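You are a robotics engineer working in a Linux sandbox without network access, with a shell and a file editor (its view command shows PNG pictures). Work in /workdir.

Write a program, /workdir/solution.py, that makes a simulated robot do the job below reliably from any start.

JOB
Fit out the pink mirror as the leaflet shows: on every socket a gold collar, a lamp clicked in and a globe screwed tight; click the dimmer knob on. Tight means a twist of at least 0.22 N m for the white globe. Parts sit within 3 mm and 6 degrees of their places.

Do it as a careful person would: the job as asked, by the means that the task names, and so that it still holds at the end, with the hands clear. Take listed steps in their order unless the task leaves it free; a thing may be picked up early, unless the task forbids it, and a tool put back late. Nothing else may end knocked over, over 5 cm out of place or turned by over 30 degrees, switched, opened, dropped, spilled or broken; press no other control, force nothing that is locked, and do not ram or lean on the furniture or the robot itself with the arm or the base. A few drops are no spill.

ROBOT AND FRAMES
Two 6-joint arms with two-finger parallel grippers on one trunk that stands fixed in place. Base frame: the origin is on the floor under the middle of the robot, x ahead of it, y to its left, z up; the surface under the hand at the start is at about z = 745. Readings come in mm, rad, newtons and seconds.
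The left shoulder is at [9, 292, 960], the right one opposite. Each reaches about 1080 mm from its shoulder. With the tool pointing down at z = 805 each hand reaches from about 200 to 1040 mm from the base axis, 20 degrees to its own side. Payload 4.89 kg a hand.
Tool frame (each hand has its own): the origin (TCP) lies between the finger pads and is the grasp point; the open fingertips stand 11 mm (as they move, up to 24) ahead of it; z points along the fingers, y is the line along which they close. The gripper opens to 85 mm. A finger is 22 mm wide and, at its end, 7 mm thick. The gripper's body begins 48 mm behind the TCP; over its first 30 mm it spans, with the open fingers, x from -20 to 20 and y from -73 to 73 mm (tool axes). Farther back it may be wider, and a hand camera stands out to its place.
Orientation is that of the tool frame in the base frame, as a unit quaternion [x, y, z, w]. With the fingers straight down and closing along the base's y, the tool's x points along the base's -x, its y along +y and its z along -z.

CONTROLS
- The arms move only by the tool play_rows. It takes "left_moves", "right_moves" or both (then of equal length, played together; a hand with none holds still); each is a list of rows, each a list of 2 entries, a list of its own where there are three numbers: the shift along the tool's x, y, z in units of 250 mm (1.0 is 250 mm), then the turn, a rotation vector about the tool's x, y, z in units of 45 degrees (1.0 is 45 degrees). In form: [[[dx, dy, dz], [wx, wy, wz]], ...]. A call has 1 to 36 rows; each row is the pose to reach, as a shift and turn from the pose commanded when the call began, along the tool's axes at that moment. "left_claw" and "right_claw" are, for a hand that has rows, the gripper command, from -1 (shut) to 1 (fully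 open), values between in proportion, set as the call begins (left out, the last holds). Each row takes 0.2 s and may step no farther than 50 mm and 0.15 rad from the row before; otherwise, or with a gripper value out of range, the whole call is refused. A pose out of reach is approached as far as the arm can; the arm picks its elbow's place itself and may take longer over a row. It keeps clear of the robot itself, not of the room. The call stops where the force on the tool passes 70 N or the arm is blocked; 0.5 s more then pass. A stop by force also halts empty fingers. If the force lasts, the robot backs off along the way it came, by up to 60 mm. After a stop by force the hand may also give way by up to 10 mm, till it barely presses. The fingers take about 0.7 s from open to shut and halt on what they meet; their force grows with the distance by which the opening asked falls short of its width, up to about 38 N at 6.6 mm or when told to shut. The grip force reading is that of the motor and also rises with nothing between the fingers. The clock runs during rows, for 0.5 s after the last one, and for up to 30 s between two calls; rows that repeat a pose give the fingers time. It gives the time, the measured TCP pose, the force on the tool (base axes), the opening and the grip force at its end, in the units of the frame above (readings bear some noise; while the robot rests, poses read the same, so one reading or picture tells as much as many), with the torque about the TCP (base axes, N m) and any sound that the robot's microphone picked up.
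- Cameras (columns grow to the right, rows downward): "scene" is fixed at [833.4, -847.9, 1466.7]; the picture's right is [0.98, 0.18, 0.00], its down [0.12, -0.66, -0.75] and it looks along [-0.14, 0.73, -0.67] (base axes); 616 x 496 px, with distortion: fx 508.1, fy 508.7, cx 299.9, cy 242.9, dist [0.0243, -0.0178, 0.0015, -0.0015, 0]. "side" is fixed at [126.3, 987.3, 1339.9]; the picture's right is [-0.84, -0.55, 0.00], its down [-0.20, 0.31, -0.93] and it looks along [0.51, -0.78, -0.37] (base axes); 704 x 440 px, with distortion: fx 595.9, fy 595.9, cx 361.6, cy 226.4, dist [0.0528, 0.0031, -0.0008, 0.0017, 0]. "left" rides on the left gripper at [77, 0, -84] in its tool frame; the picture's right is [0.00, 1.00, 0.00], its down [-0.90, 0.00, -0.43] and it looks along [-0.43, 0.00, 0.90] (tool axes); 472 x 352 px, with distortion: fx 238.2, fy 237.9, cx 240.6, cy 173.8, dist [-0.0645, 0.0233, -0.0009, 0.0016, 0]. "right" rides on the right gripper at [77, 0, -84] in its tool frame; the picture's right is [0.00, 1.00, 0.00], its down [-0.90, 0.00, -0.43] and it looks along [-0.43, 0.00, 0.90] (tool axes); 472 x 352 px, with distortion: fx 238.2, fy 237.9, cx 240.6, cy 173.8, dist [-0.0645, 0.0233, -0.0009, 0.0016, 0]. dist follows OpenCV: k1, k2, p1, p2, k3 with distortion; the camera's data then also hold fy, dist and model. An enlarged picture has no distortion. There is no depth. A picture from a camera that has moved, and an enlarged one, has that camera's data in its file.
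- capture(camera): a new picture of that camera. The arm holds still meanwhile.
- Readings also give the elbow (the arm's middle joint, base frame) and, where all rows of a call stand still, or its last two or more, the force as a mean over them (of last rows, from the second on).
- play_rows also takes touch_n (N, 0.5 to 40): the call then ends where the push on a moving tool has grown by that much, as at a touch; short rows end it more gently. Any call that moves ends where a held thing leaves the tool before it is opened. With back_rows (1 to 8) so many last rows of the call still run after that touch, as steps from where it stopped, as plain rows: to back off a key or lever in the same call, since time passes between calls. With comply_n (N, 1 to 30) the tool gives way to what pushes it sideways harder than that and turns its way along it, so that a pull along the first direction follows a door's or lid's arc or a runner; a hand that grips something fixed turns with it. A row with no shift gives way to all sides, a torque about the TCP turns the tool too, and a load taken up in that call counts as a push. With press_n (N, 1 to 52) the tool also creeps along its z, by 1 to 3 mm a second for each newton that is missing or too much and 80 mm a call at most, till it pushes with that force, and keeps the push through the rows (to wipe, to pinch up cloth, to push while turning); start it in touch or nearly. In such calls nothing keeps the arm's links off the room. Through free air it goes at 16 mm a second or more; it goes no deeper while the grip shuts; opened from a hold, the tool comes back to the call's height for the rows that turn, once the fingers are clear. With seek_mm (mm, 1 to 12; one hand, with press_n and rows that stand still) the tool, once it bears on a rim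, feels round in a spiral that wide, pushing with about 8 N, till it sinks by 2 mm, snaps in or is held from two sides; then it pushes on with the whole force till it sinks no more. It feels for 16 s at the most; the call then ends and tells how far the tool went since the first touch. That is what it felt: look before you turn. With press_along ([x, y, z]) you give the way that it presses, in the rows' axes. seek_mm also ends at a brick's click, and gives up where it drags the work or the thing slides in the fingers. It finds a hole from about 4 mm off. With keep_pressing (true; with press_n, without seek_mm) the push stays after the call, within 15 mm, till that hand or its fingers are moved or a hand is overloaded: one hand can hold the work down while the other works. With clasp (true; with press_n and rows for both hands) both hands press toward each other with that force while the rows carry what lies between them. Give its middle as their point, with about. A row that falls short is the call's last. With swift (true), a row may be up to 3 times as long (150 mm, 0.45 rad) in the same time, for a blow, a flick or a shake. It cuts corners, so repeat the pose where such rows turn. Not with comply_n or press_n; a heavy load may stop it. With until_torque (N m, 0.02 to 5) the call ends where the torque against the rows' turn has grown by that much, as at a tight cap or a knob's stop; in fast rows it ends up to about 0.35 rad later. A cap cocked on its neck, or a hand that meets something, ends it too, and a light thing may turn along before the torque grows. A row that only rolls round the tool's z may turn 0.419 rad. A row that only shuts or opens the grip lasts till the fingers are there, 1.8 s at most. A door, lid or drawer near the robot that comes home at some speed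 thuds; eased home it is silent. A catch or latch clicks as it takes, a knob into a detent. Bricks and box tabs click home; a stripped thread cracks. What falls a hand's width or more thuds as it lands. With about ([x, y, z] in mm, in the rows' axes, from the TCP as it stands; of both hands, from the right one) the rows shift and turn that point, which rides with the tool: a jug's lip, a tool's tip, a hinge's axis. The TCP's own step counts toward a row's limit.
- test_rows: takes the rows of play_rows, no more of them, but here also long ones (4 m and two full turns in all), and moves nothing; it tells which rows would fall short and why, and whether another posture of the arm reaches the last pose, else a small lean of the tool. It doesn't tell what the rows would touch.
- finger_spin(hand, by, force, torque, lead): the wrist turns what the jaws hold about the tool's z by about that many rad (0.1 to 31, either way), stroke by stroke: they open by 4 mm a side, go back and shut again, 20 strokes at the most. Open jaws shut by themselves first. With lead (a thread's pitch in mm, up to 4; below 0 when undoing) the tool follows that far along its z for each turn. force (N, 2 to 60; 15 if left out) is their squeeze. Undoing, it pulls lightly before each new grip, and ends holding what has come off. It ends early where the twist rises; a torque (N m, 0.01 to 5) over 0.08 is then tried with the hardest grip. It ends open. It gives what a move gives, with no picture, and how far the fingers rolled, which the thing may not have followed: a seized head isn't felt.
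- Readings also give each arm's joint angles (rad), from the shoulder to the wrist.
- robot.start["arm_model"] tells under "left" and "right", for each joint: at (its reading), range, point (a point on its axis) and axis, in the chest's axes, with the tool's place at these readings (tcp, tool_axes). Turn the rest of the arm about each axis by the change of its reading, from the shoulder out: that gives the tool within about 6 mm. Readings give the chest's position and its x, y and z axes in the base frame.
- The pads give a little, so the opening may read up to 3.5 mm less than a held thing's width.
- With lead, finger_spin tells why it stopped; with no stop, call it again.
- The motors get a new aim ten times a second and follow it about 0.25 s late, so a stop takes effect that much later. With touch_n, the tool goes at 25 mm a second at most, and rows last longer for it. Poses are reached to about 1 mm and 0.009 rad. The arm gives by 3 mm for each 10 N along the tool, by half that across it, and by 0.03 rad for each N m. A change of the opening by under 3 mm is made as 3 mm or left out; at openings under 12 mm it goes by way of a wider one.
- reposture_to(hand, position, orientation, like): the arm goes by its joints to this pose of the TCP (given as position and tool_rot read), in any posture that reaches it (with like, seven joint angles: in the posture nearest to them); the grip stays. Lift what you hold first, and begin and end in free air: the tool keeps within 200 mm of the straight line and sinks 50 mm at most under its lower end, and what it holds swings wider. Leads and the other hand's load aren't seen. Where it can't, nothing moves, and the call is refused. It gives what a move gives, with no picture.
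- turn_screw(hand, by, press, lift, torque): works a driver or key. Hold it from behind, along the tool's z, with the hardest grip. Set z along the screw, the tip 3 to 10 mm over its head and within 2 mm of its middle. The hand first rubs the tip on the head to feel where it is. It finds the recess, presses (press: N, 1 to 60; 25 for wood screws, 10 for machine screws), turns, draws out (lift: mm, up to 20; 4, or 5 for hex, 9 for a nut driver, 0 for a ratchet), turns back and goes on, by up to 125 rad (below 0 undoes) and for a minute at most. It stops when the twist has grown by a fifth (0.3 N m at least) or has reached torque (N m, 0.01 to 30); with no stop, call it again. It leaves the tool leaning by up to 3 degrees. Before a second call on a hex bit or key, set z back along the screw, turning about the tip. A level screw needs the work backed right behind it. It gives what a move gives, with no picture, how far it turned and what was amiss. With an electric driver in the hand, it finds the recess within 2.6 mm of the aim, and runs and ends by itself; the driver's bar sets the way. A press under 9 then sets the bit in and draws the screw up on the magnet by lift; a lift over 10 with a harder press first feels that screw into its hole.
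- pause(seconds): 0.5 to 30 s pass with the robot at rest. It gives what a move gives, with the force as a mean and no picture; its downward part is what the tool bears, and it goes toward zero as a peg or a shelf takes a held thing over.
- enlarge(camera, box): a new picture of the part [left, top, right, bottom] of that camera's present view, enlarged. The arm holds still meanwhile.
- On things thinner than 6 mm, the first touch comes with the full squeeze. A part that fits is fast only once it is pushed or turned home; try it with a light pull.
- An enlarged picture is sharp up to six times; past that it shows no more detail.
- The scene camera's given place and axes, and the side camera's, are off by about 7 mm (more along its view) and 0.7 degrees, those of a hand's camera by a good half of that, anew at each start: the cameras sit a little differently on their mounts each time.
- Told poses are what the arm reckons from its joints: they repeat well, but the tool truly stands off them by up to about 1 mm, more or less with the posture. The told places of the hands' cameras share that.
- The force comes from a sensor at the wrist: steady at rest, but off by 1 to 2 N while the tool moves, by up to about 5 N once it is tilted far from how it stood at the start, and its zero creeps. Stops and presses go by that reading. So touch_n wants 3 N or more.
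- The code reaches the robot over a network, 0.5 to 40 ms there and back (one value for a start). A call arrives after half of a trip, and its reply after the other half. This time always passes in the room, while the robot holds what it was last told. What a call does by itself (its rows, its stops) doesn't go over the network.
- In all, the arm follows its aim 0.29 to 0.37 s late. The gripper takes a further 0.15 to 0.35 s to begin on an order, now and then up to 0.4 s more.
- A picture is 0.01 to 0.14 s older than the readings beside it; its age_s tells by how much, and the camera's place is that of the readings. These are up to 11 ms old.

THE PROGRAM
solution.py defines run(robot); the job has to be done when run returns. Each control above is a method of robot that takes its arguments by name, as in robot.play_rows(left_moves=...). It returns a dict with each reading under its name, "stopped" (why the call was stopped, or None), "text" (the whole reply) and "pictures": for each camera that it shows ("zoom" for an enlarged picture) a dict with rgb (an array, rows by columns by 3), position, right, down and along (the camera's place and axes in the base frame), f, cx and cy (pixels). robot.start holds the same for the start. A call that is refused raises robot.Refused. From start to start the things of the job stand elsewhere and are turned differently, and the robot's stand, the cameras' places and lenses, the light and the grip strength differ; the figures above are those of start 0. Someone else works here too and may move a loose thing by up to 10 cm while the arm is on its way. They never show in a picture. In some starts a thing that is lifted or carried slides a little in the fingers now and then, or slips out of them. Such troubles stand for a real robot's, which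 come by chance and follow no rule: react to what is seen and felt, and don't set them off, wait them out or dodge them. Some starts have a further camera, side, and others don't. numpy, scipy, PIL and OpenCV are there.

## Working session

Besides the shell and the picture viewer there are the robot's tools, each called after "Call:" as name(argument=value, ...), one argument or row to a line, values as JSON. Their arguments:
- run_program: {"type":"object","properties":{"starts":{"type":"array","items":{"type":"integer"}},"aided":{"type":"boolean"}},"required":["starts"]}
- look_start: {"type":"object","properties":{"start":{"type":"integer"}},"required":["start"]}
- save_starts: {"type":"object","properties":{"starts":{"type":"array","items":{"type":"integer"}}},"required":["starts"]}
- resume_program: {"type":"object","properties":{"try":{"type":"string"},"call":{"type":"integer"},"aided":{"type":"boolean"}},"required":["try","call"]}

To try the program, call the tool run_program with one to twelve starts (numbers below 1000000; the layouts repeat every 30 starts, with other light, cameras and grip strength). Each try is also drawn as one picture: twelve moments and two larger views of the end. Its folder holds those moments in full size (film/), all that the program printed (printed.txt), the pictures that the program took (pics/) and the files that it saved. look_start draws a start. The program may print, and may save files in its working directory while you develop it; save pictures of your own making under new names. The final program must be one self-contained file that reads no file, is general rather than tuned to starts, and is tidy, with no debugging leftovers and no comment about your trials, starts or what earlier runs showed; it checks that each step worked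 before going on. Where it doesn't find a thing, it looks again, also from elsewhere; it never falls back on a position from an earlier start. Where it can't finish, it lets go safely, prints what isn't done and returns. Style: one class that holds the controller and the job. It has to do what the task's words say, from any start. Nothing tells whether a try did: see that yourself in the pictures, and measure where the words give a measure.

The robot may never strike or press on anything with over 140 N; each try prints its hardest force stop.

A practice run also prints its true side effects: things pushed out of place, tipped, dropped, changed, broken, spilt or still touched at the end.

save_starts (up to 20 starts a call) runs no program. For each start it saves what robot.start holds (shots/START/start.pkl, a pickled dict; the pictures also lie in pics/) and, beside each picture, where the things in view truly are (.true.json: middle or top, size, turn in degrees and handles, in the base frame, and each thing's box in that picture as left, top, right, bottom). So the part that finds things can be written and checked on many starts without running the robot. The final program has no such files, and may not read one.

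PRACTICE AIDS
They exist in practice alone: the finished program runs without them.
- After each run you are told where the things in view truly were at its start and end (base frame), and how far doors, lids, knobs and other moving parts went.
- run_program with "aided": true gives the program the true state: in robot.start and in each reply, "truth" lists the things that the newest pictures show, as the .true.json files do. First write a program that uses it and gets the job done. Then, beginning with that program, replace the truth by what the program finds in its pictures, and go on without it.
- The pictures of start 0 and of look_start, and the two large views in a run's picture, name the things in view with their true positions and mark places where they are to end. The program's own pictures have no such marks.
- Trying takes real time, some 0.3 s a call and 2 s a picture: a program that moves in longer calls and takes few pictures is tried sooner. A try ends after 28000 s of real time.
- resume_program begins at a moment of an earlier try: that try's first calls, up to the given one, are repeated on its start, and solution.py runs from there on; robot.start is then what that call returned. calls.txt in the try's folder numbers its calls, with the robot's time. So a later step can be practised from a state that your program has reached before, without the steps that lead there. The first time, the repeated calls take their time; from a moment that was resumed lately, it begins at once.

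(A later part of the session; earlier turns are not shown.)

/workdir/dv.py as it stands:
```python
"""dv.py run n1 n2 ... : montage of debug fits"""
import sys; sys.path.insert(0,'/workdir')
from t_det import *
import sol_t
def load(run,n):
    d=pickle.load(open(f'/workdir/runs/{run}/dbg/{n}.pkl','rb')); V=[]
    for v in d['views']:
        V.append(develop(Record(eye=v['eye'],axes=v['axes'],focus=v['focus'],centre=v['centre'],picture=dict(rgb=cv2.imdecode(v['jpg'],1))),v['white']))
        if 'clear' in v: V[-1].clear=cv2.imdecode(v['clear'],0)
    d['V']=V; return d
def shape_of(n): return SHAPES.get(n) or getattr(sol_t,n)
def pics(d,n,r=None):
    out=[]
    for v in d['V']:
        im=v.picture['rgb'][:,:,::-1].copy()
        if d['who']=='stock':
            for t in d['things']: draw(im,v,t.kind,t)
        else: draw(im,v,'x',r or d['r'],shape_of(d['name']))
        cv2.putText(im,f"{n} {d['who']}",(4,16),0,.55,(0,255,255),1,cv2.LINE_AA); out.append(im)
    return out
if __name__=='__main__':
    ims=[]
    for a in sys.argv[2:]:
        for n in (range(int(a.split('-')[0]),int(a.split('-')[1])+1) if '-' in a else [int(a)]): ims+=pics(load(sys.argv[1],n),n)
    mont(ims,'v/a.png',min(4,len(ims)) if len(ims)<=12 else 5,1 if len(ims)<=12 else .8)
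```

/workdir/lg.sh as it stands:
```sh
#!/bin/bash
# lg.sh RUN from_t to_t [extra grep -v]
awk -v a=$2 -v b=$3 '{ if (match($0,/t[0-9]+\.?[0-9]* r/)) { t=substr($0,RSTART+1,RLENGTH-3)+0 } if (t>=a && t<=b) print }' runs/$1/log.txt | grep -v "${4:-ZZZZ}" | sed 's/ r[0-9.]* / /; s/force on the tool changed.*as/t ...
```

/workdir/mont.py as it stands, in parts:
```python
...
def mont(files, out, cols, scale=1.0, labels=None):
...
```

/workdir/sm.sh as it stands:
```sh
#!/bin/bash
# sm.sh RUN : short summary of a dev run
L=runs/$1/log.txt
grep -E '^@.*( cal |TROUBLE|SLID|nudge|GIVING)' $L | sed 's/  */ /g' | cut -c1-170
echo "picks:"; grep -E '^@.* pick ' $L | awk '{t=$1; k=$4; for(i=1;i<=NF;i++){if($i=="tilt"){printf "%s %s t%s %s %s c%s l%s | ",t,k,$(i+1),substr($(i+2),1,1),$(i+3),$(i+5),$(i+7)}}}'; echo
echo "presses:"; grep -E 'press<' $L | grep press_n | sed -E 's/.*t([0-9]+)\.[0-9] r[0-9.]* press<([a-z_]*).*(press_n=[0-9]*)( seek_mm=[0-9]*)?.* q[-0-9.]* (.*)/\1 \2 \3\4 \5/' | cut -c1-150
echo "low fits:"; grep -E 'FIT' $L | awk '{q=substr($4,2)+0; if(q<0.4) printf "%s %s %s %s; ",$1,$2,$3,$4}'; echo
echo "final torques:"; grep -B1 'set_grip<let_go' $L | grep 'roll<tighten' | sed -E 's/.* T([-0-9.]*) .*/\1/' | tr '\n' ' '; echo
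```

```bash
cd /workdir; ./sm.sh 036_start34; ./sm.sh 036_start41
```

```text
@t27 r21 cal left [-0.6 -0.8 -5.3] [-0.3 0.1 0.1] 753.4000000000001 [654.8 60.1 753.4] 0.08237991556654661
@t53 r42 cal right [-0. 4.9 3. ] [ 0.2 -0.1 -0.1] 753.5 [654. 59.8 753.5] 0.30529211104909165
@t1106 r935 TROUBLE RuntimeError the globe lies badly in the right hand
picks:
@t97 collar t0 l fit c-0.3 l0 | @t121 collar t0 l fit c-0.3 l0 | @t143 collar t0 l fit c-0.3 l0 | @t167 collar t0 l fit c-0.3 l0 | @t188 collar t0 l fit c-0.2 l0 | @t214 collar t16 l fit c4.2 l16 | @t248 lamp t93 r pass c-0.2 l0 | @t306 lamp t93 r pass c1.8 l0 | @t360 lamp t93 r pass c3.3 l0 | @t408 lamp t93 l pass c7.3 l0 | @t459 lamp t93 l shift c5.5 l0 | @t483 lamp t93 l pass c-0.2 l0 | @t536 lamp t93 l pass c-0.2 l0 | @t583 globe t0 l fit c-0.3 l0 | @t673 globe t77 l pass c1.7 l12 | @t776 globe t79 r pass c0.7 l12 | @t880 globe t79 r pass c1.1 l12 | @t982 globe t77 r pass c11.9 l12 | @t1085 globe t78 r pass c2.8 l12 | @t1123 globe t79 r pass c0.7 l12 | @t1219 knob t0 r fit c-0.3 l0 | 
presses:
288 click_in press_n=25  ['heard: snap']
344 click_in press_n=25  ['heard: snap']
397 click_in press_n=25  ['heard: snap']
444 click_in press_n=30 seek_mm=4 row 12 (right hand): it sank and bears again, or is held from tw ['the right tool went since the first touch: [-0.7,
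521 click_in press_n=25  ['heard: snap']
574 click_in press_n=30 seek_mm=4 row 12 (right hand): it sank and bears again, or is held from tw ['the right tool went since the first touch: [-0.2,
1237 click_in press_n=25  ['heard: snap']
low fits:
FIT94 pick globe q0.39; FIT122 pick globe q0.35; 
final torques:
0.45 0.38 0.39 0.42 0.39 0.48 
@t27 r21 cal left [ 1.3 6.3 -3.6] [-0.1 0.2 0.1] 753.4000000000001 [654.9 110.6 753.4] -0.04277570371275596
@t51 r41 cal right [-2.1 4.2 -2.2] [-0.2 -0.1 0.1] 753.7 [654.4 110.1 753.7] -0.12225385627635103
@t217 r180 TROUBLE RuntimeError the left hand was stopped: stopped in row 5 (left hand): the held thing left the tool; the commanded pose is now the measured one
@t237 r195 TROUBLE RuntimeError the left hand was stopped: stopped in row 6 (left hand): the held thing left the tool; the commanded pose is now the measured one
picks:
@t94 collar t0 l fit c-0.3 l0 | @t117 collar t0 l fit c-0.3 l0 | @t141 collar t0 l fit c-0.3 l0 | @t162 collar t0 l fit c-0.3 l0 | @t185 collar t0 l fit c-0.3 l0 | @t208 collar t17 l fit c2.3 l17 | @t226 collar t0 l fit c-0.3 l0 | @t245 collar t0 l fit c-0.3 l0 | @t278 lamp t93 r pass c3.3 l12 | @t327 lamp t93 l pass c-0.2 l0 | @t378 lamp t93 l pass c0.4 l0 | @t444 lamp t93 l shift c-0.0 l0 | @t474 lamp t93 r pass c0.1 l0 | @t526 lamp t93 l shift c1.8 l0 | @t557 lamp t93 l pass c-0.2 l0 | @t626 lamp t93 l shift c4.0 l0 | @t653 lamp t93 l pass c0.1 l0 | @t700 globe t78 r pass c0.8 l12 | @t793 globe t78 r pass c3.7 l12 | @t890 globe t79 r pass c0.7 l12 | @t991 globe t78 r pass c0.9 l12 | @t1088 globe t77 r pass c1.0 l12 | @t1184 globe t76 r pass c10.6 l12 | @t1280 knob t0 r fit c-0.3 l0 | 
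presses:
316 click_in press_n=25  ['heard: snap']
363 click_in press_n=30 seek_mm=4 row 12 (right hand): it sank and bears again, or is held from tw ['the right tool went since the first touch: [-0.3,
429 click_in press_n=25  ['heard: snap']
515 click_in press_n=30 seek_mm=4 row 12 (left hand): it sank and bears again, or is held from two ['the left tool went since the first touch: [0.0, 0
610 click_in press_n=30 seek_mm=4 row 12 (right hand): it sank and bears again, or is held from tw ['the right tool went since the first touch: [0.0, 
691 click_in press_n=30 seek_mm=4 row 12 (right hand): it sank and bears again, or is held from tw ['the right tool went since the first touch: [0.0, 
1299 click_in press_n=25  ['heard: snap']
low fits:
FIT55 has_slid lamp q0.36; FIT80 has_slid lamp q0.35; 
final torques:
0.41 0.39 0.38 0.37 0.44 0.46 
```

```bash
cd /workdir && W=230 ./lg.sh 036_start41 205 262 'look_down\|park<'; echo; W=200 ./lg.sh 036_start34 1083 1122 'look_down\|park<'
```

```text
 STOCK38 c[847 415 757] 17 q0.69
@t208 pick collar [846.6 414.6 756.6] tilt 17 left fit cost 2.3 lean 17 open 54 place 5
 #166 t211.0 travel<pick l n10 claw=0.27 p[866.9 412.9 818.8] F[0.4 -0.4 0.7] T0.01 w54.1/0 q-0.14 
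 FIT39 pick collar q0.60 d[ 0.4 -0.1 -0. ] tilt0.2
 #168 t213.7 feel<pick l n10 touch_n=5 p[852.3 415.2 774.0] F[-0.1 0.6 0.5] T0.03 w54.1/0 q-0.14 
 #169 t214.9 set_grip<close_on l n1 claw=-1.0 p[852.6 415.0 774.1] F[-0.1 -0.5 2.9] T0.03 w39.4/27 q-0.15 
 #170 t215.8 pick<pick l n1 p[852.4 415.2 818.6] F[0.1 0.1 -0.3] T-0.01 w39.4/27 q-0.15 
@t216 held left [ 0.2 0. 24.4] axis [ -0.1 -0.2 -57.3] blade 180
@t216 install left 5 ck 215.8
 #171 t217.3 travel<hover l n16 p[795.8 345.7 908.4] F[-0.4 1.0 0.1] T0.03 w0.0/16 q-0.18 row 5 (left) held thing left the tool; the commanded p ['heard: thud']
@t217 TROUBLE RuntimeError the left hand was stopped: stopped in row 5 (left hand): the held thing left the tool; the commanded pose is now the measured one
 #172 t218.8 set_grip<let_go l n1 claw=-0.25 p[795.8 345.3 908.6] F[-0.5 1.0 -0.3] T0.03 w32.0/0 q-0.18 
 #173 t219.8 let_go<free_hands l n2 p[806.9 345.1 952.5] F[-0.2 -0.3 -0.2] T-0.02 w32.0/0 q-0.18 
 STOCK40 l[621 426 761] 93 q0.78; c[831 415 760] 0 q0.67; l[677 505 752] 93 q0.59; l[708 517 751] 93 q0.55
@t222 fit_one collar vacant [5] known 1 ck 222.1
 STOCK41 c[832 415 760] 0 q0.63
@t226 pick collar [831.6 415.3 759.7] tilt 0 left fit cost -0.3 lean 0 open 54 place 5
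 #180 t229.4 travel<pick l n8 claw=0.27 p[831.2 415.7 825.7] F[-0.9 0.7 0.6] T0.0 w54.1/0 q-0.17 
 FIT42 pick collar q0.60 d[-0.1 0.1 -0. ] tilt0.2
 #182 t232.1 feel<pick l n10 touch_n=5 p[831.9 415.2 777.6] F[0.0 1.2 -0.1] T-0.01 w54.1/0 q-0.17 
 #183 t234.1 set_grip<close_on l n1 claw=-1.0 p[831.9 415.2 777.6] F[0.4 1.3 0.0] T0.01 w39.4/27 q-0.17 
 #184 t235.0 pick<pick l n1 p[831.8 415.7 822.1] F[0.4 0.8 0.0] T-0.02 w39.4/27 q-0.17 
@t235 held left [ 0.4 -0. 23.9] axis [ -0.1 0.1 -57.3] blade -180
@t235 install left 5 ck 235.0
 #185 t236.8 travel<hover l n15 p[756.3 279.2 909.5] F[0.3 0.7 0.4] T0.0 w0.0/21 q-0.04 row 6 (left) held thing left the tool; the commanded p ['heard: thud']
@t237 TROUBLE RuntimeError the left hand was stopped: stopped in row 6 (left hand): the held thing left the tool; the commanded pose is now the measured one
 #186 t238.2 set_grip<let_go l n1 claw=-0.25 p[756.3 279.2 909.6] F[-0.2 0.4 0.9] T0.0 w32.0/0 q-0.04 
 #187 t239.3 let_go<free_hands l n2 p[755.9 279.6 954.6] F[-0.3 0.3 -0.1] T-0.02 w32.0/0 q-0.04 
 STOCK43 h[625 312 764] 0 q0.75; c[796 351 760] 0 q0.63
@t242 fit_one collar vacant [5] known 1 ck 241.5
 STOCK44 c[797 351 760] 0 q0.60
@t245 pick collar [796.5 351.2 759.7] tilt 0 left fit cost -0.3 lean 0 open 54 place 5
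 #194 t248.5 travel<pick l n9 claw=0.27 p[796.6 351.2 825.6] F[0.3 0.2 0.6] T-0.02 w54.1/0 q-0.09 
 FIT45 pick collar q0.68 d[ 0.2 -0.3 -0. ] tilt0.0
 #196 t251.2 feel<pick l n10 touch_n=5 p[796.5 351.2 777.0] F[-0.7 -0.1 1.1] T0.02 w54.1/0 q-0.09 
 #197 t253.1 set_grip<close_on l n1 claw=-1.0 p[796.5 351.1 777.2] F[-0.7 0.2 1.3] T0.02 w39.4/26 q-0.09 
 #198 t253.9 pick<pick l n1 p[796.9 351.1 822.2] F[0.2 0.1 -0.3] T0.01 w39.4/27 q-0.09 
@t254 held left [-0.2 -0. 23.5] axis [ -0.1 0.1 -57.3] blade -180
@t254 install left 5 ck 253.9
 #199 t257.2 travel<hover l n13 p[583.7 -22.2 909.3] F[0.3 0.7 0.4] T-0.01 w39.4/27 q-0.68 
 FIT46 hover SOCKET q0.73 d[ 0.4 -0. 0. ] tilt0.0
 FIT47 has_slid collar q0.60 d[-0. 0.2 -0.3] tilt0.2
@t257 held left [-0.1 0. 23.6] axis [ 0.1 -0. -57.3] blade -180
 #202 t258.9 settle<line_up l n5 p[576.1 -3.8 831.3] F[-0.2 -0.3 -0.4] T0.01 w39.4/27 q-0.70 
@t259 middle [576.9 -4.5 803.7] off [ 0.2 -0. 0. ]
 short 24.0
 #203 t261.0 feel<lower l n6 touch_n=5 p[576.3 -4.2 806.8] F[0.1 0.3 1.0] T0.02 w39.4/27 q-0.70 row 6 (left) touch w 
 short -0.5

 STOCK121 g[ 907 -245 766] 78 q0.58
@t1085 pick globe [ 906.6 -244.6 765.9] tilt 78 right pass cost 2.8 lean 12 open 57 place 4
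 #688 t1092.2 travel<pick r n28 claw=0.34 p[909.0 -244.9 823.5] F[-0.2 -0.7 -0.3] T0.0 w57.3/0 q-2.85 
 FIT122 pick globe q0.35 d[1.1 1. 0. ] tilt1.3
 #690 t1094.9 feel<pick r n10 touch_n=5 p[909.3 -244.7 773.8] F[0.7 -0.3 -0.1] T0.03 w57.3/0 q-2.85 
 #691 t1097.0 set_grip<close_on r n1 claw=-1.0 p[909.3 -244.6 774.0] F[0.7 -0.6 -0.3] T0.0 w44.4/33 q-2.85 
 #692 t1097.9 pick<pick r n1 p[909.2 -244.5 819.2] F[-0.2 0.1 -0.8] T0.01 w44.4/33 q-2.85 
@t1098 held right [ 28.1 -12.3 8.9] axis [-52.4 23. -1.2] blade 80
 #693 t1102.1 travel<hand_over r n17 p[481.0 17.5 919.5] F[0.9 -1.1 -0.7] T0.15 w44.4/33 q-0.75 
 #694 t1106.3 hand_over l n18 claw=0.46 p[479.6 66.3 956.3] F[1.3 1.9 0.8] T-0.22 w62.8/0 q0.16 
 FIT123 gauge globe q0.81 d[ -1.2 -18.1 10.5] tilt121.7
@t1106 TROUBLE RuntimeError the globe lies badly in the right hand
 #698 t1112.1 travel<set_down r n5 p[460.6 13.9 819.7] F[0.6 -1.7 -0.2] T0.11 w44.4/32 q-0.30 
 #699 t1115.0 feel<set_down r n11 touch_n=5 p[460.3 14.0 774.5] F[1.6 -0.8 0.2] T0.15 w44.4/33 q-0.30 row 11 (right) touch 
 #700 t1115.8 set_down<free_hands r n1 p[460.3 14.0 774.5] F[2.0 -1.0 0.2] T0.18 w44.4/33 q-0.30 
 #701 t1117.1 set_grip<let_go r n1 claw=0.35 p[460.3 14.0 774.5] F[1.6 -1.2 -0.4] T0.16 w58.0/0 q-0.30 
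 #702 t1118.2 let_go<set_down r n2 p[450.5 -10.7 810.4] F[1.0 -1.3 -1.0] T0.12 w58.0/0 q-0.34 
@t1118 fit_one globe vacant [4] known 1 ck 1118.2
```

```bash
cd /workdir && python3 dv.py 036_start34 121-124
```

```text
(no output)
```

View /workdir/v/a.png

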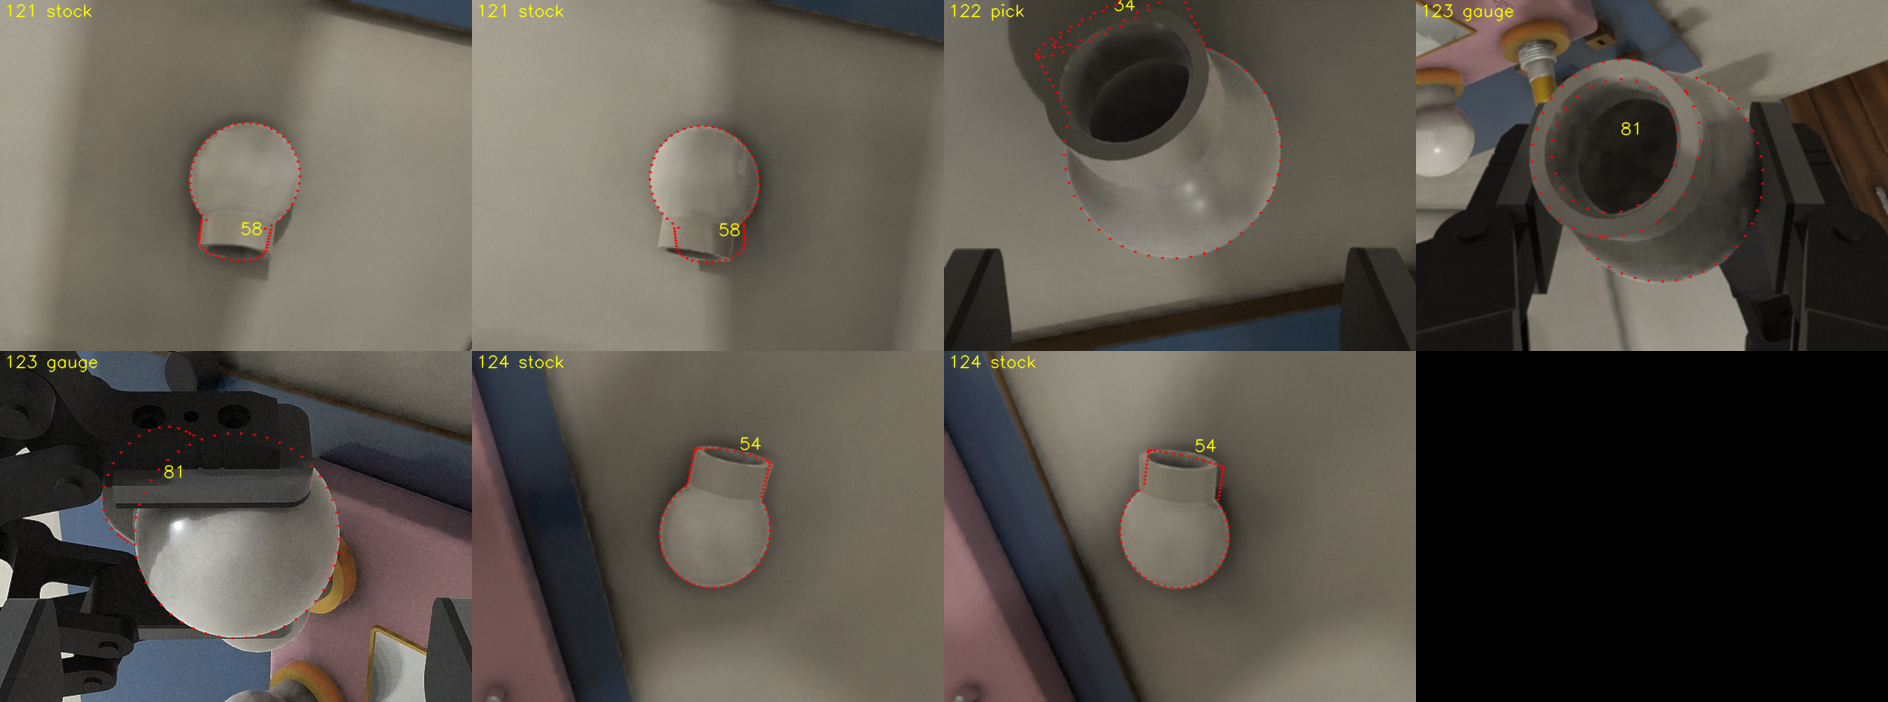

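```bash
cd /workdir && nproc; grep -n "knob" runs/022_start37/log.txt | cut -c1-170 | tail -16; for r in 024_start75 031_start55 036_start34 036_start41; do grep -h "FIT.* knob" runs/$r/log.txt | tr '\n' ' '; echo; done
```

```text
2
894:@t1316 r2019 fit_one knob vacant [6] known 1 ck 1315.8
899:@t1324 r2026 pick knob [ 535.8 -369.   761.7] tilt 0 right fit cost -0.3 lean 0 open 38 place 6
901:  FIT133 pick knob q0.57 d[-0.  0. -0.] tilt0.0
913:@t1338 r2041 fit_one knob vacant [6] known 1 ck 1337.8
917:@t1342 r2046 pick knob [ 536.5 -371.7  762.1] tilt 0 right fit cost -0.3 lean 0 open 38 place 6
919:  FIT136 pick knob q0.59 d[ 0.1  0.1 -0. ] tilt0.0
927:  FIT138 has_slid knob q0.67 d[-1.3 -1.3  1.6] tilt1.6
  FIT133 pick knob q0.57 d[-0.5 -0.3  0. ] tilt0.5   FIT135 has_slid knob q0.72 d[ 0.6  1.2 -0.1] tilt1.0 
  FIT141 pick knob q0.72 d[-0.3  0.3 -0. ] tilt0.0   FIT143 has_slid knob q0.75 d[ 0.4  0.6 -0.3] tilt0.6 
  FIT132 pick knob q0.65 d[-0.3  0.4 -0. ] tilt0.2   FIT134 has_slid knob q0.77 d[-0.3 -0.  -0.4] tilt0.3 
  FIT144 pick knob q0.64 d[ 0.2 -0.  -0. ] tilt0.1   FIT146 has_slid knob q0.76 d[ 0.   0.5 -0.6] tilt0.6 
```

```bash
cd /workdir && python3 - <<'E'
import sys; sys.argv=['x']
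from dv import *
ims=[]
for run,n in [('024_start75',133),('024_start75',135),('031_start55',141),('031_start55',143),('036_start34',132),('036_start34',134),('036_start41',144),('022_start37',133),('022_start37',136),('022_start37',138),('036_start34',131),('036_start34',133)]:
    d=load(run,n); im=d['V'][0].picture['rgb'][:,:,::-1].astype(float); ims.append((255*(im/255)**0.55).astype(np.uint8))
mont(ims,'v/a.png',4,1)
E
sed -n 900,914p runs/022_start37/log.txt | cut -c1-250
```

```text
  #787 t1326.9 r1.7 travel<pick r n7 claw=-0.11 p[535.7, -368.9, 827.9] F[-1.9, 0.7, 0.2] T0.01 w37.6/0 q-0.18  
  FIT133 pick knob q0.57 d[-0.  0. -0.] tilt0.0
  #789 t1329.7 r2.5 feel<pick r n10 touch_n=5 p[536.0, -369.1, 781.0] F[-1.0, 0.7, 0.5] T-0.01 w37.6/0 q-0.18  
  #790 t1331.0 r1.5 set_grip<close_on r n1 claw=-1.0 p[536.0, -369.1, 780.9] F[-1.4, 0.8, 0.2] T0.0 w24.8/37 q-0.18  
  #791 t1331.9 r1.3 pick<pick r n1  p[536.1, -369.2, 826.0] F[-1.5, 1.6, -0.7] T-0.02 w24.8/0 q-0.18  
@t1332 r2034 held right [ 0.1  0.  27.2] axis [  0.2  -0.1 -57.3] blade -180
@t1332 r2034 install right 6 ck 1331.9
  #792 t1332.9 r1.6 travel<hover r n13  p[536.1, -369.0, 881.1] F[-1.7, 0.8, -0.3] T-0.02 w0.0/30 q-0.17 row 2 (right) held thing left the tool; the commanded  
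@t1333 r2036 TROUBLE RuntimeError the right hand was stopped: stopped in row 2 (right hand): the held thing left the tool; the commanded pose is now the measured one
  #793 t1334.4 r1.3 set_grip<let_go r n1 claw=-0.25 p[536.3, -369.0, 881.1] F[-1.6, 0.8, -0.4] T-0.03 w32.0/0 q-0.17  
  #794 t1335.5 r0.9 let_go<free_hands r n2  p[536.3, -369.1, 926.5] F[-1.4, 0.7, -0.1] T-0.01 w32.0/0 q-0.18  
  #795 t1337.8 r1.9 travel<look_down r n8 claw=1.0 p[540.9, -363.3, 999.5] F[-1.5, 0.7, -0.4] T-0.02 w85.1/0 q-0.97  
  STOCK134 k[ 536 -372  761] 0 q0.62
@t1338 r2041 fit_one knob vacant [6] known 1 ck 1337.8
  #797 t1340.7 r2.6 travel<look_down r n7 claw=1.0 p[566.4, -413.6, 914.5] F[-1.3, 0.7, 0.4] T-0.01 w85.1/0 q-0.36  
```

View /workdir/v/a.png

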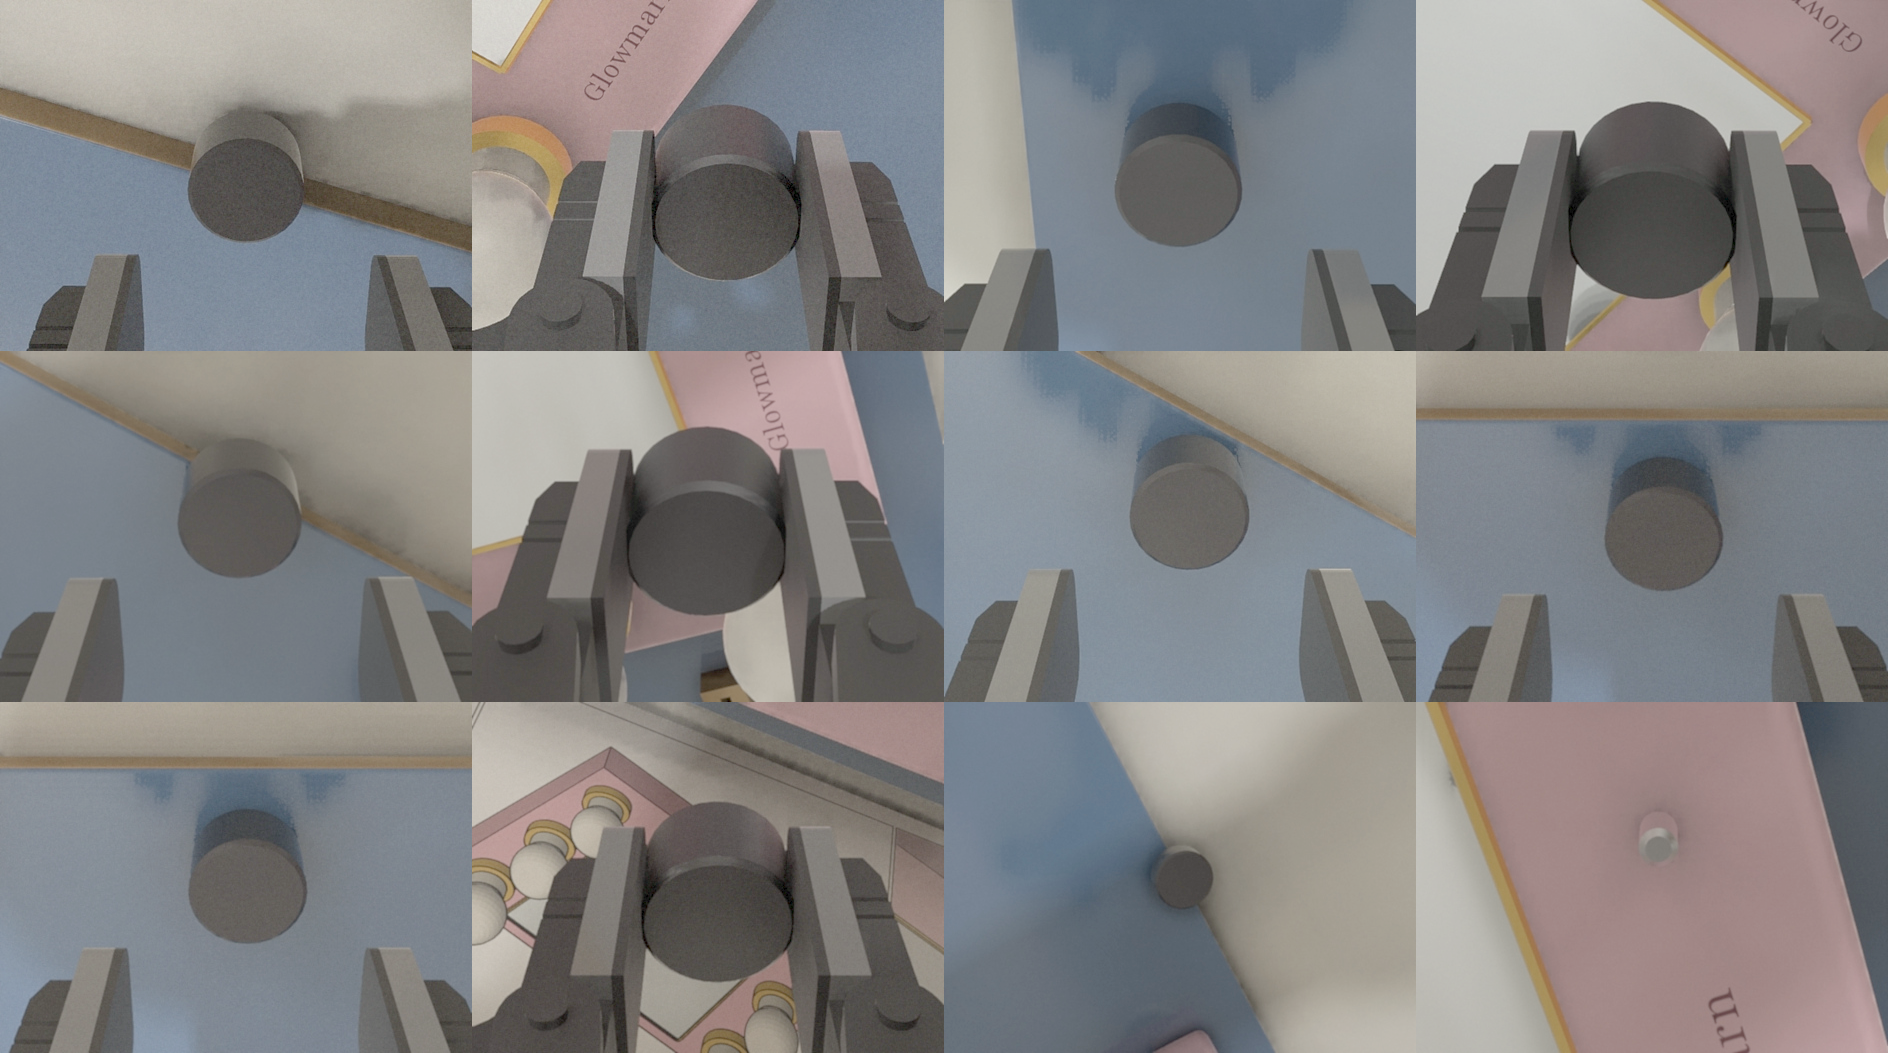

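```bash
cd /workdir && ls && wc -l src/*.py
```

```text
__pycache__
base_explore.py
build.py
dv.py
ed.py
fix0_left.npy
fix0_right.npy
gb.pkl
lg.sh
mont.py
pics
runs
shots
sm.sh
solution.py
src
src_bak_024
st.py
start0
t_all.py
t_det.py
t_det0.py
t_mock.py
t_park.py
t_pick.py
t_plan.py
t_show.py
t_snap.py
t_tint.py
tr.py
v
x_base.py
x_cal.py
x_exp.py
x_m1.py
x_vis.py
  560 src/a_head.py
  502 src/b_job.py
  634 src/b_work.py
    4 src/c_run.py
   24 src/d_a.py
    2 src/d_full.py
   20 src/d_hard.py
   18 src/d_survey.py
    9 src/d_x.py
   93 src/dev.py
 1866 total
```

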